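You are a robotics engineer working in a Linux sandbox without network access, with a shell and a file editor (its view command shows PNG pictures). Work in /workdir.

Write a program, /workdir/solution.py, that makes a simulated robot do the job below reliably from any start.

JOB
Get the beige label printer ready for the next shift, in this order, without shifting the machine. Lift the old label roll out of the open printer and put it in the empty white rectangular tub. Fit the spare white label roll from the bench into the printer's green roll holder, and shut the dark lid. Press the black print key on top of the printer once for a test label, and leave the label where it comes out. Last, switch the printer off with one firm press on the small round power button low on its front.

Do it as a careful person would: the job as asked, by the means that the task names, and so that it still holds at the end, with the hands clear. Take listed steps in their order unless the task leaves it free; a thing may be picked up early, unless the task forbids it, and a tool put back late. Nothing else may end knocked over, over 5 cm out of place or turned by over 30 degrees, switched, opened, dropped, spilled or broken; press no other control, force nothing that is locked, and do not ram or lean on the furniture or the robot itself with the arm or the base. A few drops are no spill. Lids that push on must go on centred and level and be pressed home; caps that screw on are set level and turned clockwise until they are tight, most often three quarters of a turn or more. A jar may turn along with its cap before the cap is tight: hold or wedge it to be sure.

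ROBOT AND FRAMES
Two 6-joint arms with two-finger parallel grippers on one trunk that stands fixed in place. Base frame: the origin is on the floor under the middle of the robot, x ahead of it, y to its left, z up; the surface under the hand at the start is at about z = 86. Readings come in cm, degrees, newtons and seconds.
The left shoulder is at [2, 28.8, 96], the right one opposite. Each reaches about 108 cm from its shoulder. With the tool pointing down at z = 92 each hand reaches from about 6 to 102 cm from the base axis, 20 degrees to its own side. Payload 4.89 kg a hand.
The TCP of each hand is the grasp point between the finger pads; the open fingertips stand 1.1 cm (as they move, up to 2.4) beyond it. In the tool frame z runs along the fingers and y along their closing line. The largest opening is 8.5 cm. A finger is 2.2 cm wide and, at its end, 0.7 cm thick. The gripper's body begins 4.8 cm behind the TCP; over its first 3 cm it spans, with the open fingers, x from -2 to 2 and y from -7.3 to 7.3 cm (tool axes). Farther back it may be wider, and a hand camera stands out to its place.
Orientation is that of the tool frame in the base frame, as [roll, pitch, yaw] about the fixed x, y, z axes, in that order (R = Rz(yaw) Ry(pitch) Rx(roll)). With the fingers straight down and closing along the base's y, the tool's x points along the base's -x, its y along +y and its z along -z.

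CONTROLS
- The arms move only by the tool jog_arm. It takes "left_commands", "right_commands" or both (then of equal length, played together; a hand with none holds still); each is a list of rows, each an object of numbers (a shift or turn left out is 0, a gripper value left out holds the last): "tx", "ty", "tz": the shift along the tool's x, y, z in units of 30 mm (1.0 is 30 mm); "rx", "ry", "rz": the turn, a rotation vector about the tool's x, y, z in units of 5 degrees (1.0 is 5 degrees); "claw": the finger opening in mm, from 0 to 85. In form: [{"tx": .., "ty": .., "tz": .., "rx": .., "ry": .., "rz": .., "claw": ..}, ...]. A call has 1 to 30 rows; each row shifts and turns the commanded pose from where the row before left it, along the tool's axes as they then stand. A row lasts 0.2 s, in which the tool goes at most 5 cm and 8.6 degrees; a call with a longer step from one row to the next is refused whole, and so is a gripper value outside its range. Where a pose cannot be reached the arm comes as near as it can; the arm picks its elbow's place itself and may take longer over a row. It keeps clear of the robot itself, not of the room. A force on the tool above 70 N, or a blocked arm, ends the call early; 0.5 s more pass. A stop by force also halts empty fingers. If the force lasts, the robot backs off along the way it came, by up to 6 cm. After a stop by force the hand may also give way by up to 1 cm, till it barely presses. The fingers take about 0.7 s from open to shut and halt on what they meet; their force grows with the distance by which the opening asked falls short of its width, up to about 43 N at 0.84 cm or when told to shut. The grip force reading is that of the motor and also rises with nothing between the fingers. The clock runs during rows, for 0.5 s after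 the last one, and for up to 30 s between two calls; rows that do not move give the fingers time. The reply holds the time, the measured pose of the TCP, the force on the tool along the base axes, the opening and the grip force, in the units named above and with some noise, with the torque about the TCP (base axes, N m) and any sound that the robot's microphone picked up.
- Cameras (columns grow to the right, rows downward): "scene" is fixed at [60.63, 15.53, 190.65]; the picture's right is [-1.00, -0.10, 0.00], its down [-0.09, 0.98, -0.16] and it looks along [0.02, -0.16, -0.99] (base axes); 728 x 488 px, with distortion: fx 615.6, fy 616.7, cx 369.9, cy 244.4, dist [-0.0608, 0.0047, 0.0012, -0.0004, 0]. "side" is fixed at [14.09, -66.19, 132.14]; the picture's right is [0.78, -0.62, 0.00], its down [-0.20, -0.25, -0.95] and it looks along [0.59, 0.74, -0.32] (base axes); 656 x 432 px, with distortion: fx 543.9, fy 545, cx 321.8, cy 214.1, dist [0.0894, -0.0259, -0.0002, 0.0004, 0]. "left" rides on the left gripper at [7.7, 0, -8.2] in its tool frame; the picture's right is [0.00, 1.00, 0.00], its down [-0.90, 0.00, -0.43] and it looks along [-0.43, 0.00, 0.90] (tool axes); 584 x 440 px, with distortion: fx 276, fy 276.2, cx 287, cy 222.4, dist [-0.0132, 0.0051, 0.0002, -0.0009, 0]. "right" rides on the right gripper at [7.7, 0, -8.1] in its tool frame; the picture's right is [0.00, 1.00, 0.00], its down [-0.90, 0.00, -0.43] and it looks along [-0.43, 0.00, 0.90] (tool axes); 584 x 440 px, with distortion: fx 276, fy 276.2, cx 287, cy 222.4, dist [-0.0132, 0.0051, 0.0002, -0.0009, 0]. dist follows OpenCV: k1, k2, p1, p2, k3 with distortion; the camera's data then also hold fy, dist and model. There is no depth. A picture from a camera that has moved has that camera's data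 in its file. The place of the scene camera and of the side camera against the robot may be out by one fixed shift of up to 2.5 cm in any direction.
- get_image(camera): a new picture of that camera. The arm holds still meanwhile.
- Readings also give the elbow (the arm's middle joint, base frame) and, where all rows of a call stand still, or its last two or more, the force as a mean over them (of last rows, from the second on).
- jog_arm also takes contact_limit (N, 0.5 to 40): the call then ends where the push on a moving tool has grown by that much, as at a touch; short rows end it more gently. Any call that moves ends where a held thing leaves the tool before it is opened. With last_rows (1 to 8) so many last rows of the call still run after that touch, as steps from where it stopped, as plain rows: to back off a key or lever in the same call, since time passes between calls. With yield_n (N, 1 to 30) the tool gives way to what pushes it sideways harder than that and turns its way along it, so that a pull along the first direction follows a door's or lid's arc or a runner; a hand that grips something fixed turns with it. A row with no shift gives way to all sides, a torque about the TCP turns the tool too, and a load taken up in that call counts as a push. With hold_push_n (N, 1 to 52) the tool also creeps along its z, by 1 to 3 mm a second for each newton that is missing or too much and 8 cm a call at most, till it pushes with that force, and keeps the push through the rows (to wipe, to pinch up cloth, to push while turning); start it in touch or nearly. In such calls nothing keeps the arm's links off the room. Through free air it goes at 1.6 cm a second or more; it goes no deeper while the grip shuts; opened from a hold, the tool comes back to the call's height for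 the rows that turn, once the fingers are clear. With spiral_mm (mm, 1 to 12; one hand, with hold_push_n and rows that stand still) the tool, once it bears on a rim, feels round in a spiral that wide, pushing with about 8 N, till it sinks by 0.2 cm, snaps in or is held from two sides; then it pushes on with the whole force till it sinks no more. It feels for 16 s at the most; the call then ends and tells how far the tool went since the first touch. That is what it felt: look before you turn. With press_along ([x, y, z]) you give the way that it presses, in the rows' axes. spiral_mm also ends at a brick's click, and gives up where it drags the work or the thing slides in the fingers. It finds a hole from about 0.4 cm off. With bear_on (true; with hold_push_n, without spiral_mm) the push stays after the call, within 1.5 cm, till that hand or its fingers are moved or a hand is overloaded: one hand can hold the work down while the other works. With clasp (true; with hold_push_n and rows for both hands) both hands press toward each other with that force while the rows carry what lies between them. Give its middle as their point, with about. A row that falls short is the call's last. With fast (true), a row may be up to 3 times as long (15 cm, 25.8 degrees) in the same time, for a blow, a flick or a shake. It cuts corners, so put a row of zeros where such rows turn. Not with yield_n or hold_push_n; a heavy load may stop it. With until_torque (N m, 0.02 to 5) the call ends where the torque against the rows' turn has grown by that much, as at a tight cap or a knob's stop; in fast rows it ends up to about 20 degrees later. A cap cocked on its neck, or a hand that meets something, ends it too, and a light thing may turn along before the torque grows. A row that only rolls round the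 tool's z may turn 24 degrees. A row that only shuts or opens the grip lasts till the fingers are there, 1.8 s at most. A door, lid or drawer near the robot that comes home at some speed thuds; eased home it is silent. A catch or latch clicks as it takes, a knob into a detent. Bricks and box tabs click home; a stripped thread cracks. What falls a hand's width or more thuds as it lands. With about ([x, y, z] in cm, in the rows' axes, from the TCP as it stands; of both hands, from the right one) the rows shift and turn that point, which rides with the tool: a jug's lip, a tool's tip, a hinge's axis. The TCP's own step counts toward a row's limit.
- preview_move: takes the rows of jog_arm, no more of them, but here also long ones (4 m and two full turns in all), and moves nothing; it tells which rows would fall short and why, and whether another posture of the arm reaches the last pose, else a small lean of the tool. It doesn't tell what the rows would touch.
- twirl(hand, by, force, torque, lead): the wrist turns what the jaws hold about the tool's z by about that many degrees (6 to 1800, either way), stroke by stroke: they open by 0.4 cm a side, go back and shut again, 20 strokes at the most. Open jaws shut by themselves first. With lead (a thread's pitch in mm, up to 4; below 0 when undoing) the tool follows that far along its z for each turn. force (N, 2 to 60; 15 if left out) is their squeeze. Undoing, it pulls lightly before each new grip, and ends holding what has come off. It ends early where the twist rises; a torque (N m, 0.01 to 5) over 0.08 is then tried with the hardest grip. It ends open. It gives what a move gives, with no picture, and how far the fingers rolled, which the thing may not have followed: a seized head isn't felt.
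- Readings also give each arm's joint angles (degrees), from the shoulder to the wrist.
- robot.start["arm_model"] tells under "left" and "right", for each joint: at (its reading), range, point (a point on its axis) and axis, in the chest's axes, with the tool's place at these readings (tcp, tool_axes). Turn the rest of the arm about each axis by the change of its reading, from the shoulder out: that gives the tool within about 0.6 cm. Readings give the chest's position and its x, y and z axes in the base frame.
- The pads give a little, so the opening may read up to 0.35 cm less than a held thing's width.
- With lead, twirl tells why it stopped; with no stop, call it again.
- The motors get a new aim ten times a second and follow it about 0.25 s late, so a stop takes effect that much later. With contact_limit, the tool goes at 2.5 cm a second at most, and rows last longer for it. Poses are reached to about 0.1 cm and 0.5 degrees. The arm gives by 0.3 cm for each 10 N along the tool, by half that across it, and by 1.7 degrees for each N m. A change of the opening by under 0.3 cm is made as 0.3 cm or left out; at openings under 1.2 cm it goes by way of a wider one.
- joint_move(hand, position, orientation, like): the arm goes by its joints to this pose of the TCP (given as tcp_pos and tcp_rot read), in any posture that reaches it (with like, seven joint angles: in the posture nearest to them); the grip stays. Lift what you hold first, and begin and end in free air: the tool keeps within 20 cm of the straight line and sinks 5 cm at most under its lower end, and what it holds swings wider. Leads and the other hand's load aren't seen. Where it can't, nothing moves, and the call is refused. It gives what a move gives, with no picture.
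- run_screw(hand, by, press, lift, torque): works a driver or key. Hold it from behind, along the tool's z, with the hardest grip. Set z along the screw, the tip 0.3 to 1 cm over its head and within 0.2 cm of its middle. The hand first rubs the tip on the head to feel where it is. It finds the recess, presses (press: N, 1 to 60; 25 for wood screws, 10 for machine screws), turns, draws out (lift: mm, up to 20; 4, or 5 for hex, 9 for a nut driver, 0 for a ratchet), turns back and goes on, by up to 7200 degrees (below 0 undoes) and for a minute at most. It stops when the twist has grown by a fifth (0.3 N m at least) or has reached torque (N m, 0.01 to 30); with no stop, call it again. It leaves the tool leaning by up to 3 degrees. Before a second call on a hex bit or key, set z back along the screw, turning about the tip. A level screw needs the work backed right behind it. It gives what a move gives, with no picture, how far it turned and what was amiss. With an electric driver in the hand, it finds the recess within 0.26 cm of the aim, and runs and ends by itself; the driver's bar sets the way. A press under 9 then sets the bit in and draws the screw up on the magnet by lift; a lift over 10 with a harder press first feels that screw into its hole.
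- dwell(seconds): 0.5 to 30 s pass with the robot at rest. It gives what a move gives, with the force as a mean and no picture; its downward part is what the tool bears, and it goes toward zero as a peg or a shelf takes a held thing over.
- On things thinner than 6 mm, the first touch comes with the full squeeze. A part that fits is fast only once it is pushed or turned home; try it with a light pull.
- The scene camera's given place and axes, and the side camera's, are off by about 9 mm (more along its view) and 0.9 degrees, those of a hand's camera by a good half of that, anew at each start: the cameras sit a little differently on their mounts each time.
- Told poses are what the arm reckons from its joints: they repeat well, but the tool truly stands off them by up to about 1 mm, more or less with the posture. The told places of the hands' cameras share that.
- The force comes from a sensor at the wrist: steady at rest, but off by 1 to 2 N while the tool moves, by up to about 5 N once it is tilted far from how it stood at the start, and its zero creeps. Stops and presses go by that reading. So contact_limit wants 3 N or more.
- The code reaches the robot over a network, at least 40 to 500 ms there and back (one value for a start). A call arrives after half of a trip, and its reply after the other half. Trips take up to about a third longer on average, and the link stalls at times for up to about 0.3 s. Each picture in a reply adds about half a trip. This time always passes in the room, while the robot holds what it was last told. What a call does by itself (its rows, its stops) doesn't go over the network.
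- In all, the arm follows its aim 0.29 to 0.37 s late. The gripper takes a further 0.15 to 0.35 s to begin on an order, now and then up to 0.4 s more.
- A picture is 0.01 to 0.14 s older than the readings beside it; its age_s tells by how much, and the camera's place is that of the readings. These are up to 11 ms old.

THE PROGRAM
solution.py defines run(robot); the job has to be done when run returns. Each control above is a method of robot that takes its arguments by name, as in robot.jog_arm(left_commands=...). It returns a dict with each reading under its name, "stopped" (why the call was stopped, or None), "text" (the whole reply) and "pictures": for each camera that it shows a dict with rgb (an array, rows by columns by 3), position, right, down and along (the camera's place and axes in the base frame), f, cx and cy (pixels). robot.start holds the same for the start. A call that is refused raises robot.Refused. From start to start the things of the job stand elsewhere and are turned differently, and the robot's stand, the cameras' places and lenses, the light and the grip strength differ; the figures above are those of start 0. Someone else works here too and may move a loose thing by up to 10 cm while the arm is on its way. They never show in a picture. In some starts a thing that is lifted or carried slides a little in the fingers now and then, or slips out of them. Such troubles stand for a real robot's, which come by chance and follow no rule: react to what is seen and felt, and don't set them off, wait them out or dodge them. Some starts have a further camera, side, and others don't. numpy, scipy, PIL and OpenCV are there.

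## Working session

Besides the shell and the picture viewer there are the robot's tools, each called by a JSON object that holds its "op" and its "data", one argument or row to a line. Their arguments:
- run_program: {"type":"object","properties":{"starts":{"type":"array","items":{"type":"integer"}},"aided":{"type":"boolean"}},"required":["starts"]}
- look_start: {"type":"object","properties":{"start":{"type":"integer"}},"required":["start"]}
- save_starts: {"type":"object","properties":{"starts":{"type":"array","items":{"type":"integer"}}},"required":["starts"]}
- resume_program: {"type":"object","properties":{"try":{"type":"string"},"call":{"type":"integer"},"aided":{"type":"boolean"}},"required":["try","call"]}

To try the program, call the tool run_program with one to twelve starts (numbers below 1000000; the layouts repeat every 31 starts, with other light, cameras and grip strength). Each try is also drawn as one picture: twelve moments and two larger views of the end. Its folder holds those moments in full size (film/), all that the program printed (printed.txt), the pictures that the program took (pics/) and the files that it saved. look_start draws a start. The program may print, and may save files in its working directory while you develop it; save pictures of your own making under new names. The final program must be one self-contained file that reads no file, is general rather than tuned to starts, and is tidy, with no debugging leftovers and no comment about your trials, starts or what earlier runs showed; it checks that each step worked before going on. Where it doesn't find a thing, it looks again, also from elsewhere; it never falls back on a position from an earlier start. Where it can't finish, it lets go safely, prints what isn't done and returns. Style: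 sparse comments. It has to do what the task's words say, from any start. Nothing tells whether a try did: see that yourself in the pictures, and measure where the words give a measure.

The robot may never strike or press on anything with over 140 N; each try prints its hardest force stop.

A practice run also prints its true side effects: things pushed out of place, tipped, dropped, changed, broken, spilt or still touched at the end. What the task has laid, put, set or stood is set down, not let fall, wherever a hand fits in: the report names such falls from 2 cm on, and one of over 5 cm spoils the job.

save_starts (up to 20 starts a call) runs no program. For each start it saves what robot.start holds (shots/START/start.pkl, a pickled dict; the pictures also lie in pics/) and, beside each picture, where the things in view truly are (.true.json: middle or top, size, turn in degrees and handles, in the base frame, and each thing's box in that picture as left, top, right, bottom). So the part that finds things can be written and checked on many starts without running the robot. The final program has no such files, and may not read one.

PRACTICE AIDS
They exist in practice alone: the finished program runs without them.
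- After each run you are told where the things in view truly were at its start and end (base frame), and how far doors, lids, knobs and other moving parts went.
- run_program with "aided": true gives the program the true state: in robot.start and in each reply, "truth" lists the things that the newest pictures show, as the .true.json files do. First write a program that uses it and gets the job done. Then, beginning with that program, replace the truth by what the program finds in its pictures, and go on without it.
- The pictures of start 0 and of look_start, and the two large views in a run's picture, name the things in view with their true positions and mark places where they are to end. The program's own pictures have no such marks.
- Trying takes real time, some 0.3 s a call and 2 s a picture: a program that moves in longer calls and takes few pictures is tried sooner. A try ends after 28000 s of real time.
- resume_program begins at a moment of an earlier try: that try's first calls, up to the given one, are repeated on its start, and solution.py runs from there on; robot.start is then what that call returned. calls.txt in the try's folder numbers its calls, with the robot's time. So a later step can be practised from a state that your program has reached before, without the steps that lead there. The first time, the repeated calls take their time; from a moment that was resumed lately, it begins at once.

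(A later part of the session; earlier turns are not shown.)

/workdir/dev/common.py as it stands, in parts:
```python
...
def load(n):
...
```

```bash
cd /workdir && ls -la . src dev runs && cat src/a_head.py && cat src/b_vision.py
```

```text
.:
total 40
drwxr-xr-x  9 agent agent 4096 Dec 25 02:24 .
drwxr-xr-x 22 root  root  4096 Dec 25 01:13 ..
drwxr-xr-x  2 agent agent 4096 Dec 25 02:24 dev
drwxr-xr-x  2 agent agent 4096 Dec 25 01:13 pics
drwxr-xr-x 10 agent agent 4096 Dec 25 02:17 runs
drwxr-xr-x 42 agent agent 4096 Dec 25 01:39 shots
-rw-r--r--  1 agent agent 3542 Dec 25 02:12 solution.py
drwxr-xr-x  2 agent agent 4096 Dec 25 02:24 src
drwxr-xr-x  3 agent agent 4096 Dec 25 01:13 start0
drwxr-xr-x  2 agent agent 4096 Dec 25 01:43 view

dev:
total 56
drwxr-xr-x 2 agent agent 4096 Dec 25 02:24 .
drwxr-xr-x 9 agent agent 4096 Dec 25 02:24 ..
-rw-r--r-- 1 agent agent 2743 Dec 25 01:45 cal0.py
-rw-r--r-- 1 agent agent  477 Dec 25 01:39 common.py
-rw-r--r-- 1 agent agent 1017 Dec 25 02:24 ev1.py
-rw-r--r-- 1 agent agent  184 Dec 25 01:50 fix0.npy
-rw-r--r-- 1 agent agent  615 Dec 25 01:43 mont.py
-rw-r--r-- 1 agent agent 2170 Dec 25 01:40 motion.py
-rw-r--r-- 1 agent agent  674 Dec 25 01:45 t1.py
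-rw-r--r-- 1 agent agent  655 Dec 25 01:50 t2.py
-rw-r--r-- 1 agent agent  949 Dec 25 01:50 t3.py
-rw-r--r-- 1 agent agent  579 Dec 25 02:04 t4.py
-rw-r--r-- 1 agent agent 1620 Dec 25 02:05 t5.py
-rw-r--r-- 1 agent agent 1705 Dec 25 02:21 t6.py

runs:
total 40
drwxr-xr-x 10 agent agent 4096 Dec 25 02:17 .
drwxr-xr-x  9 agent agent 4096 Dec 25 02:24 ..
drwxr-xr-x  4 agent agent 4096 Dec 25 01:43 003_start0
drwxr-xr-x  4 agent agent 4096 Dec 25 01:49 004_start0
drwxr-xr-x  4 agent agent 4096 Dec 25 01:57 005_start0
drwxr-xr-x  4 agent agent 4096 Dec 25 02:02 006_start0
drwxr-xr-x  4 agent agent 4096 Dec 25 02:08 007_start0
drwxr-xr-x  4 agent agent 4096 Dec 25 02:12 008_start0
drwxr-xr-x  4 agent agent 4096 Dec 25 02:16 009_start0
drwxr-xr-x  4 agent agent 4096 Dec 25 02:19 010_start0

src:
total 28
drwxr-xr-x 2 agent agent  4096 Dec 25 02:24 .
drwxr-xr-x 9 agent agent  4096 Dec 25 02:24 ..
-rw-r--r-- 1 agent agent  1724 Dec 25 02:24 a_head.py
-rw-r--r-- 1 agent agent 14140 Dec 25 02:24 b_vision.py
"""Change a label printer's roll, shut its lid, print a test label and switch it off.

Lengths are in cm, angles in degrees, forces in N. The printer's frame lies on the bench
under the middle of the roll holder, with x toward the back of the machine and z up.
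"""
import itertools
from collections import namedtuple

import cv2
import numpy as np
from scipy.ndimage import map_coordinates
from scipy.optimize import least_squares, minimize
from scipy.spatial.transform import Rotation

ROLL_RADIUS, ROLL_WIDTH, LABEL_WIDTH = 3.6, 6.2, 5.8
TUB_RIM, TUB_BASE, TUB_HEIGHT, TUB_FLOOR = (4.75, 6.25), (4.45, 5.95), 4.0, 0.3

HOLDER = np.array([0.0, 0.0, 4.4])
PRINT_KEY = np.array([-9.2, -4.0, 8.85])
POWER_KEY = np.array([-11.25, -4.0, 2.5])
DISPLAY = np.array([-9.2, 3.9, 8.6])
SHELF = np.array([-12.3, 0.0, 5.3])
HINGE = np.array([8.0, 0.0, 9.0])
LID_LENGTH, LID_THICKNESS = 15.2, 1.2

CAMERA = np.array([7.7, 0.0, -8.2])
UP = np.array([0.0, 0.0, 1.0])

Found = namedtuple("Found", "pose score")


def turn(axes, degrees):
    return Rotation.from_euler(axes, degrees, degrees=True).as_matrix()


def wrap(angle, period):
    return (angle + period / 2) % period - period / 2


def place(pose, points):
    """Points of a thing at pose (x, y, z, yaw, ...) in the base frame."""
    return np.asarray(points, float) @ turn("z", pose[3]).T + pose[:3]


def rectangle(centre, half_x, half_y):
    corners = np.array([(-1, -1, 0), (1, -1, 0), (1, 1, 0), (-1, 1, 0)])
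    return np.asarray(centre) + corners * (half_x, half_y, 0)


def circle(centre, radius, count=24):
    angles = np.linspace(0, 2 * np.pi, count, endpoint=False)
    return np.asarray(centre) + radius * np.c_[np.cos(angles), np.sin(angles), np.zeros(count)]


# ---------------------------------------------------------------- pictures

class Camera:
    """A picture's geometry. `fix` shifts and turns the told mount along its own axes."""

    def __init__(self, picture, fix=None):
        self.origin = np.array(picture["position"], float)
        axes = np.array([picture["right"], picture["down"], picture["along"]], float).T
        self.axes = Rotation.from_matrix(axes).as_matrix()
        if fix is not None:
            self.origin = self.origin + self.axes @ fix[:3]
            self.axes = self.axes @ Rotation.from_rotvec(fix[3:6], degrees=True).as_matrix()
        self.focal = np.array([picture["f"], picture.get("fy", picture["f"])], float)
        self.centre = np.array([picture["cx"], picture["cy"]], float)
        self.dist = np.array(picture.get("dist", np.zeros(5)), float)

    def _distort(self, xy):
        k1, k2, p1, p2, k3 = self.dist
        x, y = xy[..., 0], xy[..., 1]
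        r = np.minimum(x * x + y * y, 4.0)
        gain = 1 + r * (k1 + r * (k2 + r * k3))
        return np.stack([x * gain + 2 * p1 * x * y + p2 * (r + 2 * x * x),
                         y * gain + 2 * p2 * x * y + p1 * (r + 2 * y * y)], -1)

    def project(self, points):
        local = (np.asarray(points, float) - self.origin) @ self.axes
        xy = local[..., :2] / np.maximum(local[..., 2:], 0.01)
        return self._distort(np.clip(xy, -3, 3)) * self.focal + self.centre

    def on_plane(self, pixels, z):
        seen = (np.asarray(pixels, float) - self.centre) / self.focal
        xy = seen
        for _ in range(4):
            xy = xy + seen - self._distort(xy)
        rays = np.c_[xy, np.ones(len(xy))] @ self.axes.T
        return self.origin + rays * ((z - self.origin[2]) / rays[:, 2:])

    def scale(self, point):
        """Pixels to the cm at a point."""
        return self.focal[0] / max((point - self.origin) @ self.axes[:, 2], 3.0)


def colour_terms(rgb):
    red, green, blue = np.log(cv2.GaussianBlur(rgb.astype(np.float32), (0, 0), 0.7) + 8).transpose(2, 0, 1)
    return red, green, blue, red - blue, green - (red + blue) / 2


def bench_colour(rgb):
    """Warmth and green tinge of the wooden bench, which take out a camera's colour cast."""
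    _, green, _, warmth, tinge = colour_terms(rgb)
    wood = (warmth > np.percentile(warmth, 80) - 0.17) & (green > np.median(green) - 0.4)
    return np.median(warmth[wood]), np.median(tinge[wood])


class View(Camera):
    """A picture with its colour maps and a mask of the pixels that show the room."""

    def __init__(self, picture, wood, fix=None):
        super().__init__(picture, fix)
        self.rgb = picture["rgb"]
        red, green, blue, warmth, tinge = colour_terms(self.rgb)
        lit = np.clip((green - np.percentile(green, 75) + 1.3) / 0.4, 0, 1)
        white = np.clip(1.25 - np.abs(warmth - wood[0] + 0.42) / 0.3, 0, 1) * lit
        self.maps = {"white": white,
                     "paper": (white + blue / 0.7) / 2,
                     "yellow": np.clip((tinge - wood[1] - 0.02) / 0.09, 0, 1) * lit,
                     "dark": -red / 1.2,
                     "cyan": np.clip(green - red - 0.15, 0, 0.5) * 2}
        self.free = np.ones(white.shape, np.uint8)
        self._blurred = {}

    def hide(self, points):
        hull = cv2.convexHull(self.project(points).round().astype(np.int32))
        cv2.fillConvexPoly(self.free, hull, 0)

    def shows(self, pixels):
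        return map_coordinates(self.free, [pixels[..., 1], pixels[..., 0]], order=0) > 0

    def read(self, name, pixels, blur=0.0):
        key = name, round(blur * 2) / 2
        if key not in self._blurred:
            self._blurred[key] = cv2.GaussianBlur(self.maps[name], (0, 0), key[1]) if key[1] else self.maps[name]
        return map_coordinates(self._blurred[key], [pixels[..., 1], pixels[..., 0]], order=1, mode="nearest")

    def patch(self, name, pose, centre, half_x, half_y, pitch=0.1):
        """A level rectangle of a thing, seen square on."""
        x, y = np.meshgrid(np.arange(-half_x, half_x, pitch), np.arange(-half_y, half_y, pitch), indexing="ij")
        return self.read(name, self.project(place(pose, np.stack([x, y, 0 * x], -1) + centre)))


def calibrate(pictures, bench_z):
    """The hand camera's mounting error and the bench's height, from the bench's grain in several views."""
    sift = cv2.SIFT_create(1500, contrastThreshold=0.015)
    features = []
    for picture in pictures:
        grey = cv2.cvtColor(picture["rgb"][:int(picture["cy"]) + 15], cv2.COLOR_RGB2GRAY)
        points, descriptors = sift.detectAndCompute(grey, None)
        features.append((np.array([p.pt for p in points]) - 0.25, descriptors))
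    told = [Camera(picture) for picture in pictures]
    pairs = []
    for i, j in itertools.combinations(range(len(pictures)), 2):
        if min(len(features[i][0]), len(features[j][0])) < 20:
            continue
        matches = [a for a, b in cv2.BFMatcher().knnMatch(features[i][1], features[j][1], k=2)
                   if a.distance < 0.8 * b.distance]
        if len(matches) < 12:
            continue
        first = features[i][0][[m.queryIdx for m in matches]]
        second = features[j][0][[m.trainIdx for m in matches]]
        near = np.linalg.norm(told[i].on_plane(first, bench_z) - told[j].on_plane(second, bench_z), axis=1) < 4
        if near.sum() >= 12:
            keep = np.flatnonzero(near)[::max(1, near.sum() // 120)]
            pairs.append((i, j, first[keep], second[keep]))
    if len(pairs) < len(pictures):
        return None

    def misses(x):
        cameras = [Camera(picture, x) for picture in pictures]
        return np.concatenate([(cameras[j].project(cameras[i].on_plane(a, x[6])) - b).ravel()
                               for i, j, a, b in pairs])

    solution = np.r_[np.zeros(6), bench_z]
    for tolerance in (5.0, 1.5, 0.6):
        solution = least_squares(misses, solution, loss="cauchy", f_scale=tolerance).x
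    return solution if np.median(np.abs(misses(solution))) < 1.0 else None


# ---------------------------------------------------------------- outlines of the things
# An outline is a list of (colour map, pixels, outward normals); the map is high on the inner side.

def border(name, pixels, count):
    hull = cv2.convexHull(pixels.astype(np.float32))[:, 0].astype(float)
    sides = np.roll(hull, -1, axis=0) - hull
    lengths = np.linalg.norm(sides, axis=1) + 1e-9
    ends = np.cumsum(lengths)
    along = (np.arange(count) + 0.5) / count * ends[-1]
    i = np.searchsorted(ends, along)
    tangents = sides[i] / lengths[i, None]
    points = hull[i] + tangents * (along - ends[i] + lengths[i])[:, None]
    return name, points, np.c_[tangents[:, 1], -tangents[:, 0]]


def curve(name, pixels, inside):
    tangents = np.gradient(pixels, axis=0)
    normals = np.c_[tangents[:, 1], -tangents[:, 0]] / (np.linalg.norm(tangents, axis=1)[:, None] + 1e-9)
    return name, pixels, normals * np.sign(np.sum(normals * (pixels - inside)))


def printer_outline(view, pose):
    shelf = border("dark", view.project(place(pose, rectangle(SHELF, 1.2, 3.75))), 24)
    return [border("dark", view.project(place(pose, circle(PRINT_KEY - 0.15 * UP, 1.11))), 32),
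            border("dark", view.project(place(pose, rectangle(DISPLAY, 0.8, 2.1))), 48), shelf]


def tub_outline(view, pose):
    corners = np.r_[rectangle(TUB_HEIGHT * UP, *TUB_RIM), rectangle(0 * UP, *TUB_BASE)]
    return [border("white", view.project(place(pose, corners)), 120)]


def roll_axis(pose):
    """Pose is (x, y, z, yaw, lean): at no yaw and lean the axis is y, at a lean of 90 it is upright."""
    return turn("xz", [pose[4], pose[3]])[:, 1]


def roll_points(pose, along, angles, toward=UP):
    axis = roll_axis(pose)
    first = toward - (toward @ axis) * axis + 1e-6 * turn("z", pose[3])[:, 0]
    first /= np.linalg.norm(first)
    ring = np.outer(np.cos(angles), first) + np.outer(np.sin(angles), np.cross(axis, first))
    return pose[:3] + np.multiply.outer(along, axis) + ROLL_RADIUS * ring


def roll_outline(view, pose):
    axis, eye = roll_axis(pose), view.origin - pose[:3]
    offset = eye @ axis
    distance = np.linalg.norm(eye - offset * axis)
    edges, half = [], LABEL_WIDTH / 2
    if distance > 1.5 * ROLL_RADIUS:
        limit = np.arccos(ROLL_RADIUS / distance)
        middle = view.project(roll_points(pose, 0.0, [0.0], eye))
        for side in (-1, 1):
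            arc = roll_points(pose, side * half, np.linspace(-0.8, 0.8, 24) * limit, eye)
            line = roll_points(pose, np.linspace(-0.9, 0.9, 18) * half, [side * limit], eye)
            edges += [curve("paper", view.project(arc), middle), curve("paper", view.project(line), middle)]
    if abs(offset) - half > 0.45 * np.linalg.norm(eye):
        face = roll_points(pose, np.sign(offset) * ROLL_WIDTH / 2, np.linspace(0, 2 * np.pi, 24), eye)
        edges.append(border("yellow", view.project(face), 48))
    return edges


def contrasts(view, outline, pose, reach):
    """For each edge, the contrast across it at its samples; nan where the picture does not show them."""
    span = max(reach * view.scale(pose[:3]), 1.0)
    result = []
    for name, pixels, normals in outline(view, pose):
        across = pixels + np.multiply.outer([-span, span], normals)
        inner, outer = view.read(name, across, (span - 1) / 2)
        result.append(np.where(view.shows(across).all(0), np.minimum(inner - outer, 1.0), np.nan))
    return result


def fit(view, outline, pose, steps, reaches=(0.8, 0.35, 0.12)):
    """Slides an outline onto the picture along the rows of `steps` (changes of pose worth about 1 cm)."""
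    pose, steps = np.array(pose, float), np.asarray(steps, float)

    def cost(x, start, reach):
        values = np.concatenate(contrasts(view, outline, start + x @ steps, reach) + [[np.nan]])
        shown = np.isfinite(values)
        return -values[shown].sum() / max(shown.sum(), 0.35 * len(values))

    for reach in reaches:
        simplex = np.r_[np.zeros((1, len(steps))), reach * np.eye(len(steps))]
        best = minimize(cost, simplex[0], (pose, reach), "Nelder-Mead",
                        options={"initial_simplex": simplex, "xatol": reach / 12, "fatol": 1.0})
        pose = pose + best.x @ steps
    return Found(pose, -best.fun)


def share_shown(view, outline, pose):
    return np.isfinite(np.concatenate(contrasts(view, outline, pose, 0.3) + [[np.nan]])).mean()


def plan_peaks(view, name, z, patterns, count):
    """Best places (x, y, yaw) of patterns of weighted rectangles in a plan of the bench at height z."""
    pitch = 0.3
    x, y = np.meshgrid(np.arange(25, 115, pitch), np.arange(-70, 60, pitch), indexing="ij")
    pixels = view.project(np.stack([x, y, np.full_like(x, z)], -1))
    shown = view.shows(pixels)
    plan = view.read(name, pixels).astype(np.float32)
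    plan[~shown] = np.median(plan[shown]) if shown.any() else 0
    best, yaws = np.full(plan.shape, -np.inf, np.float32), np.zeros(plan.shape)
    u, v = np.mgrid[-34:35, -34:35] * pitch
    for yaw, parts in patterns:
        c, s = np.cos(np.radians(yaw)), np.sin(np.radians(yaw))
        kernel = np.zeros(u.shape, np.float32)
        for weight, (mid_x, mid_y), (half_x, half_y) in parts:
            part = (np.abs(c * u + s * v - mid_x) < half_x) & (np.abs(c * v - s * u - mid_y) < half_y)
            kernel += weight * part / part.sum()
        response = cv2.filter2D(plan, -1, kernel)
        yaws[response > best] = yaw
        best = np.maximum(best, response)
    peaks = (best == cv2.dilate(best, np.ones((13, 13), np.uint8))) & shown
    order = np.argsort(-best[peaks])[:count]
    return np.c_[x[peaks], y[peaks], yaws[peaks]][order]


def on_bench(yaw_step):
    return np.diag([1.0, 1.0, 0.0, yaw_step])[[0, 1, 3]]


def find_printer(view, bench_z):
    key, display, panel = (0, -4), (0, 3.9), (0, 0)
    parts = [(1, key, (0.8, 0.8)), (-1, key, (1.8, 1.9)), (1, display, (0.8, 2.1)),
             (-1, display, (1.8, 2.5)), (0.5, (0, -4), (0.8, 0.8)), (-0.5, panel, (1.6, 1.5))]
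    patterns = [(yaw, parts) for yaw in range(-60, 61, 8)]
    found = []
    for x, y, yaw in plan_peaks(view, "dark", bench_z + DISPLAY[2], patterns, 8):
        pose = np.r_[place(np.array([x, y, bench_z, yaw]), [-DISPLAY[0], 0, 0]), yaw]
        steps = on_bench(10.0)
        steps[2, :2] = np.radians(10.0) * turn("z", yaw)[:2, 1] * -DISPLAY[0]
        pose = fit(view, printer_outline, pose, steps, (0.45, 0.25, 0.1)).pose
        key, display = contrasts(view, printer_outline, pose, 0.2)[:2]
        if np.isfinite(np.r_[key, display]).all():
            found.append(Found(pose, min(np.percentile(key, 35), np.percentile(display, 35))))
    return sorted(found, key=lambda f: -f.score)


def find_tub(view, bench_z):
    parts = [(2, (0, 0), TUB_RIM), (-2, (0, 0), np.add(TUB_RIM, 2.5))]
    patterns = [(yaw, parts) for yaw in range(0, 180, 12)]
    found = []
    for x, y, yaw in plan_peaks(view, "white", bench_z + TUB_HEIGHT * 0.6, patterns, 5):
        starts = [fit(view, tub_outline, [x, y, bench_z, yaw + extra], on_bench(9.0), (1.2,))
                  for extra in (0, 45, 90, 135)]
        best = fit(view, tub_outline, max(starts, key=lambda f: f.score).pose, on_bench(9.0), (0.5, 0.2))
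        if share_shown(view, tub_outline, best.pose) > 0.7:
            found.append(best)
    return sorted(found, key=lambda f: -f.score)


def find_rolls(view, bench_z):
    steps = np.c_[on_bench(15.0), np.zeros(3)]
    patterns = [(0, [(2, (0, 0), (2.6, 2.6)), (-2, (0, 0), (5.0, 5.0))])]
    found = []
    for name, z, lean, yaws in (("white", ROLL_RADIUS, 0, range(0, 180, 30)), ("yellow", ROLL_WIDTH / 2, 90, [0])):
        for x, y, _ in plan_peaks(view, name, bench_z + z + 2, patterns, 7 if lean == 0 else 3):
            starts = [fit(view, roll_outline, [x, y, bench_z + z, yaw, lean], steps, (1.0,)) for yaw in yaws]
            best = fit(view, roll_outline, max(starts, key=lambda f: f.score).pose, steps, (0.4, 0.12))
            if share_shown(view, roll_outline, best.pose) > 0.7:
                found.append(best)
    return sorted(found, key=lambda f: -f.score)
```

```bash
cd /workdir && cat dev/motion.py dev/ev1.py dev/common.py dev/mont.py && cat solution.py
```

```text
import numpy as np, cv2, pickle
from scipy.spatial.transform import Rotation as Rot
def rot(axis,deg): return Rot.from_euler(axis,deg,degrees=True).as_matrix()
DOWN=np.diag([-1.,1,-1])
def tool(yaw=0,tilt=0,roll=0):
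    return rot('z',yaw)@rot('y',-tilt)@DOWN@rot('z',roll)
class Bot:
    def __init__(s,robot):
        s.r=robot; s.last=robot.start; s.n=0
    def pose(s,h):
        return np.array(s.last[h+'_tcp_pos'],float),Rot.from_euler('xyz',s.last[h+'_tcp_rot'],degrees=True).as_matrix()
    def rows(s,p0,R0,p1,R1,step,turn=8,claw=None):
        rv=Rot.from_matrix(R0.T@R1).as_rotvec()
        n=max(1,int(np.ceil(max(np.linalg.norm(p1-p0)/step,np.degrees(np.linalg.norm(rv))/turn))))
        out=[]
        for i in range(n):
            R=R0@Rot.from_rotvec(rv*i/n).as_matrix()
            d=R.T@(p1-p0)/n/3; w=np.degrees(rv)/n/5
            row=dict(zip(('tx','ty','tz','rx','ry','rz'),map(float,[*d,*w])))
            if claw is not None: row['claw']=float(claw*10)
            out.append(row)
        return out
    def jog(s,h,rows,**kw):
        for i in range(0,len(rows),30):
            s.last=s.r.jog_arm(**{h+'_commands':rows[i:i+30]},**kw)
            if s.last['stopped']: break
        return s.last
    def go(s,h,p,R=None,step=3,claw=None,turn=8,still=0,**kw):
        p0,R0=s.pose(h)
        if R is None: R=R0
        r=s.jog(h,s.rows(p0,R0,np.array(p,float),R,step,turn,claw)+[{'tx':0}]*still,**kw)
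        p1,R1=s.pose(h)
        print('go',h,np.round(p,2),'err',np.round(p1-p,2),round(np.degrees(Rot.from_matrix(R.T@R1).magnitude()),2),'F',r[h+'_ft_force'],'w',r[h+'_gripper_width'],r[h+'_gripper_force'],'stop',r['stopped'],list(r.get('pictures',{})),r['t'])
        return r
    def grip(s,h,w):
        r=s.jog(h,[{'claw':w*10}])
        print('grip',w,r[h+'_gripper_width'],r[h+'_gripper_force'],r[h+'_ft_force'],r['stopped'])
        return r
    def pic(s,c,name):
        r=s.r.get_image(camera=c)
        p=r['pictures'][c]
        pickle.dump((p,r.get('truth')),open(name+'.pkl','wb'))
        cv2.imwrite(name+'.png',p['rgb'][...,::-1])
        return r
def truth(r):
    T={}
    tr=r['truth']
    print(type(tr))
    return tr
import sys,time; sys.path.insert(0,'dev')
from common import load
exec(open('src/a_head.py').read()+open('src/b_vision.py').read())
np.set_printoptions(suppress=True,precision=1,linewidth=200)
for n in map(int,sys.argv[1:]):
    s,T=load(n); p=s['pictures']['scene']; t0=time.time()
    w=bench_colour(p['rgb']); v=View(p,w); o=f'{n} {w[0]:.2f} '
    pr=np.array(T['label printer']['centre'])+[2.5,0,0]; tub=T['sorting tub']
    roll=[t for t in T.values() if t['name']=='label roll' and t['centre'][2]<90][0]['centre']
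    for fn,c,yaw,per in ((find_printer,pr,0,360),(find_tub,tub['top'],tub['yaw'],180),(find_rolls,roll,0,180)):
        F=fn(v,86.)
        good=[f for f in F if np.hypot(*(f.pose[:2]-c[:2]))<4.5]; bad=[f for f in F if np.hypot(*(f.pose[:2]-c[:2]))>=4.5]
        o+='| '+(f"{good[0].pose[:2]-c[:2]} {wrap(good[0].pose[3]-yaw,per):.0f} s{good[0].score:.2f}" if good else 'MISS')+(f" bad {bad[0].score:.2f} {bad[0].pose[:2].round()}" if bad else '')
    print(o,f'{time.time()-t0:.1f}s',flush=True)
import pickle, json, numpy as np, cv2, glob, os
def load(n):
    s=pickle.load(open(f'/workdir/shots/{n}/start.pkl','rb'))
    T={}
    for f in sorted(glob.glob(f'/workdir/shots/{n}/pics/*.true.json')):
        for t in json.load(open(f))['things']:
            k=t['name']
            if k=='label roll':
                k='old' if t['centre'][2]-t.get('foot_top_z',[0])[0]>0 and False else k
                k=k+str(t['centre'])
            T.setdefault(k,t)
    return s,T
import sys,cv2,numpy as np
out,cols,scale=sys.argv[1],int(sys.argv[2]),float(sys.argv[3])
ims=[]
for f in sys.argv[4:]:
    im=cv2.imread(f); im=cv2.resize(im,None,fx=scale,fy=scale,interpolation=cv2.INTER_CUBIC if scale>1 else cv2.INTER_AREA)
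    cv2.putText(im,'/'.join(f.split('/')[1:])[-40:],(4,16),0,0.5,(0,0,255),1); ims.append(im)
H=max(i.shape[0] for i in ims);W=max(i.shape[1] for i in ims)
ims=[cv2.copyMakeBorder(i,0,H-i.shape[0],0,W-i.shape[1],0) for i in ims]
while len(ims)%cols: ims.append(np.zeros_like(ims[0]))
cv2.imwrite(out,np.vstack([np.hstack(ims[i:i+cols]) for i in range(0,len(ims),cols)]))
import numpy as np, cv2, pickle
from scipy.spatial.transform import Rotation as Rot
def rot(axis,deg): return Rot.from_euler(axis,deg,degrees=True).as_matrix()
DOWN=np.diag([-1.,1,-1])
def tool(yaw=0,tilt=0,roll=0):
    return rot('z',yaw)@rot('y',-tilt)@DOWN@rot('z',roll)
class Bot:
    def __init__(s,robot):
        s.r=robot; s.last=robot.start; s.n=0
    def pose(s,h):
        return np.array(s.last[h+'_tcp_pos'],float),Rot.from_euler('xyz',s.last[h+'_tcp_rot'],degrees=True).as_matrix()
    def rows(s,p0,R0,p1,R1,step,turn=8,claw=None):
        rv=Rot.from_matrix(R0.T@R1).as_rotvec()
        n=max(1,int(np.ceil(max(np.linalg.norm(p1-p0)/step,np.degrees(np.linalg.norm(rv))/turn))))
        out=[]
        for i in range(n):
            R=R0@Rot.from_rotvec(rv*i/n).as_matrix()
            d=R.T@(p1-p0)/n/3; w=np.degrees(rv)/n/5
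            row=dict(zip(('tx','ty','tz','rx','ry','rz'),map(float,[*d,*w])))
            if claw is not None: row['claw']=float(claw*10)
            out.append(row)
        return out
    def jog(s,h,rows,**kw):
        for i in range(0,len(rows),30):
            s.last=s.r.jog_arm(**{h+'_commands':rows[i:i+30]},**kw)
            if s.last['stopped']: break
        return s.last
    def go(s,h,p,R=None,step=3,claw=None,turn=8,still=0,**kw):
        p0,R0=s.pose(h)
        if R is None: R=R0
        r=s.jog(h,s.rows(p0,R0,np.array(p,float),R,step,turn,claw)+[{'tx':0}]*still,**kw)
        p1,R1=s.pose(h)
        print('go',h,np.round(p,2),'err',np.round(p1-p,2),round(np.degrees(Rot.from_matrix(R.T@R1).magnitude()),2),'F',r[h+'_ft_force'],'w',r[h+'_gripper_width'],r[h+'_gripper_force'],'stop',r['stopped'],list(r.get('pictures',{})),r['t'])
        return r
    def grip(s,h,w):
        r=s.jog(h,[{'claw':w*10}])
        print('grip',w,r[h+'_gripper_width'],r[h+'_gripper_force'],r[h+'_ft_force'],r['stopped'])
        return r
    def pic(s,c,name):
        r=s.r.get_image(camera=c)
        p=r['pictures'][c]
        pickle.dump((p,r.get('truth')),open(name+'.pkl','wb'))
        cv2.imwrite(name+'.png',p['rgb'][...,::-1])
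        return r
def truth(r):
    T={}
    tr=r['truth']
    print(type(tr))
    return tr
def show(r):
    print('    ',[(t['name'][-9:],t.get('centre',t.get('top')),t.get('yaw'),t.get('now')) for t in r['truth'] if t['name'] in('label printer','printer power key')])
def corner(R,d):
    c=np.array([(a,b,2.4) for a in(-1.1,1.1) for b in(-.7,.7)])@R.T
    return c[(c@d).argmax()]
def run(robot):
    b=Bot(robot); h='left'
    b.last=robot.dwell(seconds=.5)
    R=tool(-60,25)
    b.go(h,[85,10,106],R)
    b.go(h,[85,10,99.5],R)
    b.go(h,[85,10,97.5],R,step=.2,contact_limit=4)
    r=b.jog(h,[{'tx':0}]*8,hold_push_n=25,bear_on=True,press_along=list(map(float,R.T@[0,0,-1]))); print(r['text'][-300:],r['left_ft_force'],r['left_tcp_pos'])
    h='right'
    R=tool(45,50,70)
    key=np.array([73.4,6,88.5]); d=np.array([1.,0,0])
    p=key-corner(R,d); print(p)
    b.go(h,p+[-10,-6,12],R,claw=0); print(b.last['right_joint angles'])
    b.go(h,p+[-5,-3,3],R,contact_limit=5)
    b.go(h,p+[-1,0,0],R,contact_limit=5,still=3)
    for x in (0,.15,.3,.45,.6,.75,.9,1.05):
        r=b.go(h,p+[x,0,0],R,step=.5,still=3); print(r.get('heard'),r['right_mean force'],r['left_ft_force']); show(b.pic('scene',f'b{x}'))
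        if r['right_ft_force'][0]<-27: break
    b.go(h,p+[-1.5,0,0],R,still=2)
    b.go(h,p+[-5,-3,3],R)
    b.go(h,p+[-15,-14,12],R); b.pic('scene','c0')
    b.go('left',[85,10,106],None)
    b.go('left',[75,10,106],tool()); show(b.pic('left','c'))
```

View /workdir/start0/pics/000_scene.png

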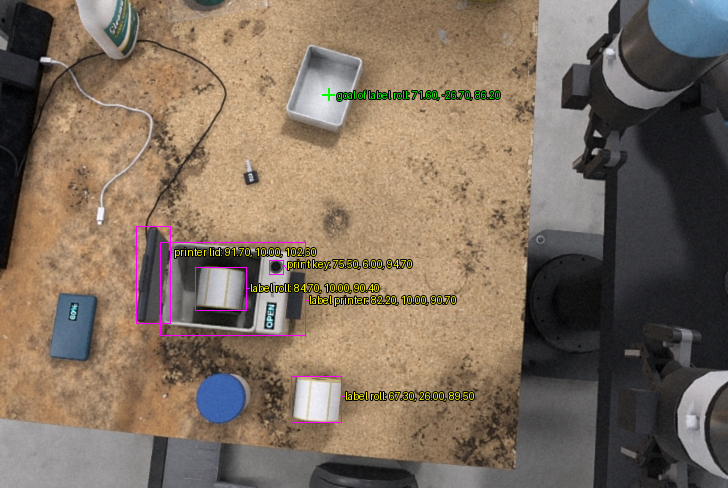

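```bash
cd /workdir && ls runs/004_start0 runs/004_start0/pics runs/005_start0 | head -100; python3 dev/mont.py view/m.png 3 1 runs/004_start0/c0.png runs/004_start0/c1.png runs/004_start0/c2.png runs/004_start0/c3.png runs/004_start0/d0.png runs/004_start0/d1.png; python3 - <<'E'
import sys; sys.path.insert(0,'dev')
from common import load
s,T=load(13)
for k,t in T.items(): print(k,t)
print(s.keys())
print(s['arm_model']['left'])
E
```

```text
runs/004_start0:
c0.pkl
c0.png
c1.pkl
c1.png
c2.pkl
c2.png
c3.pkl
c3.png
calls.txt
d0.pkl
d0.png
d1.pkl
d1.png
d2.pkl
d2.png
d3.pkl
d3.png
d4.pkl
d4.png
d5.pkl
d5.png
d6.pkl
d6.png
d7.pkl
d7.png
d8.pkl
d8.png
e0.pkl
e0.png
e1.pkl
e1.png
e2.pkl
e2.png
e3.pkl
e3.png
e4.pkl
e4.png
e5.pkl
e5.png
e6.pkl
e6.png
film
film.png
pics
printed.txt
solution.py

runs/004_start0/pics:
000_left.json
000_left.png
000_right.json
000_right.png
000_scene.json
000_scene.png
000_side.json
000_side.png
002_left.json
002_left.png
005_left.json
005_left.png
007_left.json
007_left.png
010_left.json
010_left.png
012_left.json
012_left.png
016_left.json
016_left.png
019_left.json
019_left.png
022_left.json
022_left.png
024_left.json
024_left.png
027_left.json
027_left.png
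029_left.json
029_left.png
033_left.json
033_left.png
036_left.json
036_left.png
040_left.json
040_left.png
042_left.json
042_left.png
045_left.json
045_left.png
051_left.json
051_left.png
055_left.json
055_left.png
057_left.json
057_left.png
062_left.json
062_left.png

runs/005_start0:
calls.txt
label roll[84.7, 15.0, 90.4] {'name': 'label roll', 'centre': [84.7, 15.0, 90.4], 'size': [6.2, 7.2, 7.2], 'yaw': -90.0, 'tilt': 4, 'foot_top_z': [86.5, 94.2], 'box': [249, 336, 275, 356]}
sorting tub {'name': 'sorting tub', 'top': [77.8, -19.1, 86.2], 'size': [8.8, 11.8], 'yaw': -53.0}
label roll[67.3, 31.0, 89.5] {'name': 'label roll', 'centre': [67.3, 31.0, 89.5], 'size': [6.2, 7.2, 7.2], 'yaw': -90.0, 'tilt': 11, 'foot_top_z': [85.3, 93.8], 'box': [312, 272, 342, 303]}
printer lid {'name': 'printer lid', 'centre': [91.7, 15.0, 102.6], 'handles': [[90.5, 15.0, 110.3]], 'moves': 'turns', 'axis': [0.0, 1.0, 0.0], 'pivot': [92.7, 15.0, 95.0], 'now': 78.0, 'shut_open': [0.0, 105.0], 'box': [228, 378, 287, 419]}
print key {'name': 'print key', 'centre': [75.5, 11.0, 94.7], 'handles': [[75.5, 11.0, 94.9]], 'moves': 'slides', 'axis': [0.0, 0.0, -1.0], 'now': -0.0, 'shut_open': [0.0, 0.2], 'box': [238, 326, 247, 332]}
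printer power key {'name': 'printer power key', 'centre': [73.5, 11.0, 88.5], 'handles': [[73.4, 11.0, 88.5]], 'moves': 'slides', 'axis': [1.0, 0.0, 0.0], 'now': -0.0, 'shut_open': [0.0, 0.2]}
label printer {'name': 'label printer', 'centre': [82.2, 15.0, 90.7], 'size': [13.0, 22.0, 9.4], 'yaw': -90.0, 'tilt': 0, 'foot_top_z': [86.0, 95.4], 'box': [232, 299, 287, 378]}
dict_keys(['stopped', 'text', 't', 'left_tcp_pos', 'left_tcp_rot', 'left_ft_force', 'left_moment', 'left_gripper_width', 'left_gripper_force', 'left_joint angles', 'left_elbow', 'right_tcp_pos', 'right_tcp_rot', 'right_ft_force', 'right_moment', 'right_gripper_width', 'right_gripper_force', 'right_joint angles', 'right_elbow', 'chest position', 'chest axes', 'pictures', 'arm_model'])
{'at': [12.55, -18.21, 0.0, 74.08, 55.86, 89.99, 12.55], 'range': [[-170.0, 170.0], [-95.0, 112.0], [0.0, 0.0], [2.0, 164.0], [-66.0, 273.0], [-170.0, 170.0], [-175.0, 175.0]], 'point': [[6.0, 42.0, 0.0], [3.0, 28.53, 0.0], [3.0, 28.53, 0.0], [-7.11, 44.2, 40.37], [24.56, 37.15, 62.37], [21.8, 24.76, 62.37], [31.56, 22.58, 52.37]], 'axis': [[0.0, 0.0, -1.0], [0.2172, 0.9761, 0.0], [0.0, 0.0, 0.0], [0.2172, 0.9761, 0.0], [-0.2172, -0.9761, 0.0], [0.9761, -0.2172, -0.0002], [0.0002, 0.0, 1.0]], 'slides': [False, False, False, False, False, False, False], 'tcp': [31.56, 22.58, 38.16], 'tool_axes': [[-1.0, -0.0001, 0.0002], [-0.0001, 1.0, 0.0], [-0.0002, 0.0, -1.0]]}
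```

View /workdir/view/m.png

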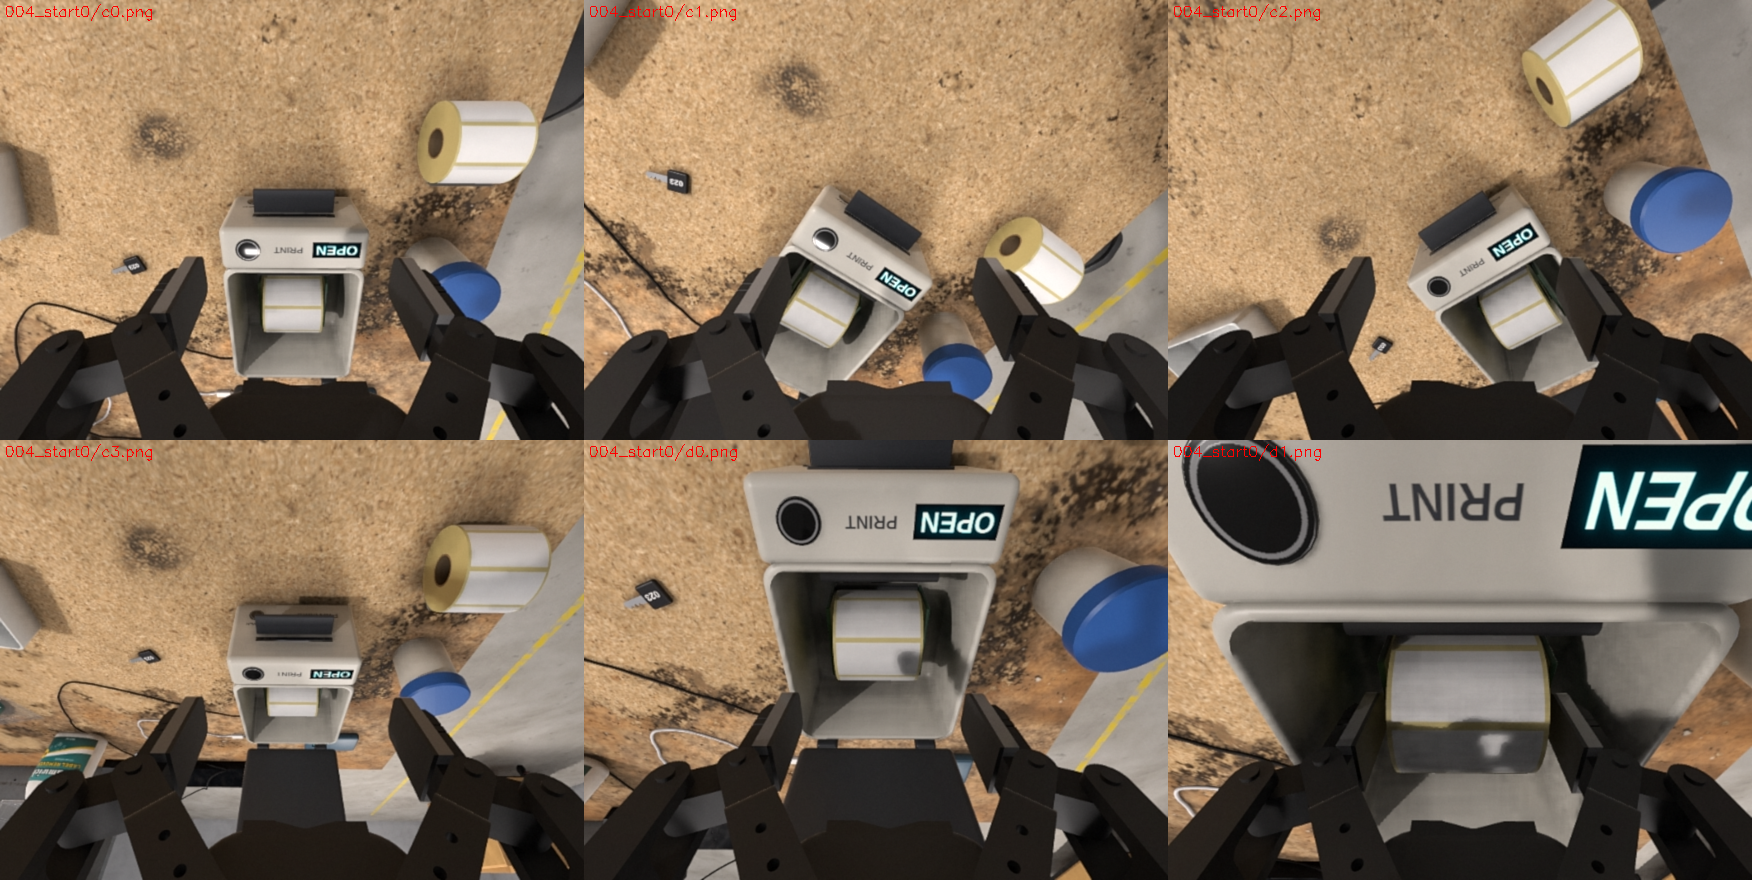

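```bash
cd /workdir && python3 dev/mont.py view/m2.png 4 0.75 runs/004_start0/d[2-8].png runs/004_start0/e[0-6].png; ls runs/005_start0/*.png runs/006_start0/*.png; cat runs/004_start0/solution.py | tail -50
```

```text
runs/005_start0/d0.png
runs/005_start0/d1.png
runs/005_start0/d2.png
runs/005_start0/d4.png
runs/005_start0/d5.png
runs/005_start0/d6.png
runs/005_start0/d7.png
runs/005_start0/d8.png
runs/005_start0/e0.png
runs/005_start0/e1.png
runs/005_start0/e2.png
runs/005_start0/e3.png
runs/005_start0/e4.png
runs/005_start0/e5.png
runs/005_start0/e6.png
runs/005_start0/f0.png
runs/005_start0/film.png
runs/005_start0/g16.png
runs/005_start0/g24.png
runs/005_start0/g32.png
runs/005_start0/g40.png
runs/005_start0/g48.png
runs/005_start0/g54.png
runs/005_start0/g60.png
runs/005_start0/g66.png
runs/005_start0/g72.png
runs/005_start0/g78.png
runs/006_start0/a0.png
runs/006_start0/a98.4.png
runs/006_start0/a98.6.png
runs/006_start0/a98.8.png
runs/006_start0/a99.5.png
runs/006_start0/a99.png
runs/006_start0/b0.png
runs/006_start0/b1.png
runs/006_start0/b2.png
runs/006_start0/b3.png
runs/006_start0/b4.png
runs/006_start0/b5.png
runs/006_start0/b96.8.png
runs/006_start0/b97.0.png
runs/006_start0/b97.2.png
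runs/006_start0/b97.4.png
runs/006_start0/b97.6.png
runs/006_start0/film.png
    T={}
    tr=r['truth']
    print(type(tr))
    return tr
def show(r):
    for t in r['truth']:
        if 'key' not in t['name']: print('    ',t['name'],t.get('centre',t.get('top')),t.get('yaw'),t.get('tilt'),t.get('now'))
def run(robot):
    b=Bot(robot)
    T=robot.start['truth']
    rolls=sorted([t for t in T if t['name']=='label roll'],key=lambda t:-t['centre'][2])
    old,new=[np.array(t['centre']) for t in rolls]
    tub=[t for t in T if t['name']=='sorting tub'][0]
    h='left'
    for i,(y,t,d) in enumerate([(0,0,[-14,0]),(35,-5,[-14,-2]),(-35,-5,[-14,2]),(0,25,[-20,0])]):
        b.go(h,[old[0]+d[0],old[1]+d[1],106],tool(y,t),still=1); b.pic(h,f'c{i}')
    R=tool(0,12); z=R[:,2]
    g=old-2.6*z
    b.go(h,g+[-2,0,9],R,claw=7.6,still=1); b.pic(h,'d0')
    b.go(h,g+[0,0,3],R)
    b.go(h,g,R,step=.5,contact_limit=6); b.pic(h,'d1')
    b.grip(h,0)
    b.go(h,g+[0,0,5],R,step=1,still=3); show(b.pic(h,'d2'))
    b.go(h,g+[-3,0,11],R,step=1.5,still=3); show(b.pic(h,'d3'))
    b.go(h,g+[-10,-5,11],R,step=1.5,still=3); show(b.pic(h,'d4'))
    R=tool(tub['yaw'],12); z=R[:,2]
    c=np.array(tub['top'])+[0,0,3.6]
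    b.go(h,c-2.6*z+[0,0,11],R,still=3); show(b.pic(h,'d5'))
    b.go(h,c-2.6*z+[0,0,5.5],R,still=3); show(b.pic(h,'d6'))
    b.go(h,c-2.6*z+[0,0,1],R,still=3)
    b.go(h,c-2.6*z+[0,0,-.5],R,step=.2,contact_limit=4); show(b.pic(h,'d7'))
    b.grip(h,7.6)
    b.go(h,c-2.6*z+[0,0,9],R,still=1); show(b.pic(h,'d8'))
    b.go(h,old+[-10,-5,14],tool(0,5))
    b.go(h,old+[-2,0,9],tool(0,5),claw=8.5,still=1); b.pic(h,'e0')
    b.go(h,old+[-4,2,10],tool(-50,0),still=1); b.pic(h,'e1')
    R=tool(0,12); z=R[:,2]
    g=new-2.6*z
    b.go(h,g+[0,0,12],R,still=1); show(b.pic(h,'e2'))
    b.go(h,g+[0,0,3],R)
    b.go(h,g,R,step=.5,contact_limit=6)
    b.grip(h,0)
    b.go(h,g+[0,0,12],R,still=3); show(b.pic(h,'e3'))
    g=old-2.6*z
    b.go(h,g+[-3,0,11],R,still=3)
    b.go(h,g+[0,0,5],R,still=3);  show(b.pic(h,'e4'))
    b.go(h,g+[0,0,-.5],R,step=.3,contact_limit=5); r=b.pic(h,'e5'); show(r); print(b.last['text'])
    b.grip(h,7.6)
    b.go(h,g+[0,0,4],R,step=1)
    b.go(h,g+[-3,0,10],R,still=1); show(b.pic(h,'e6'))
```

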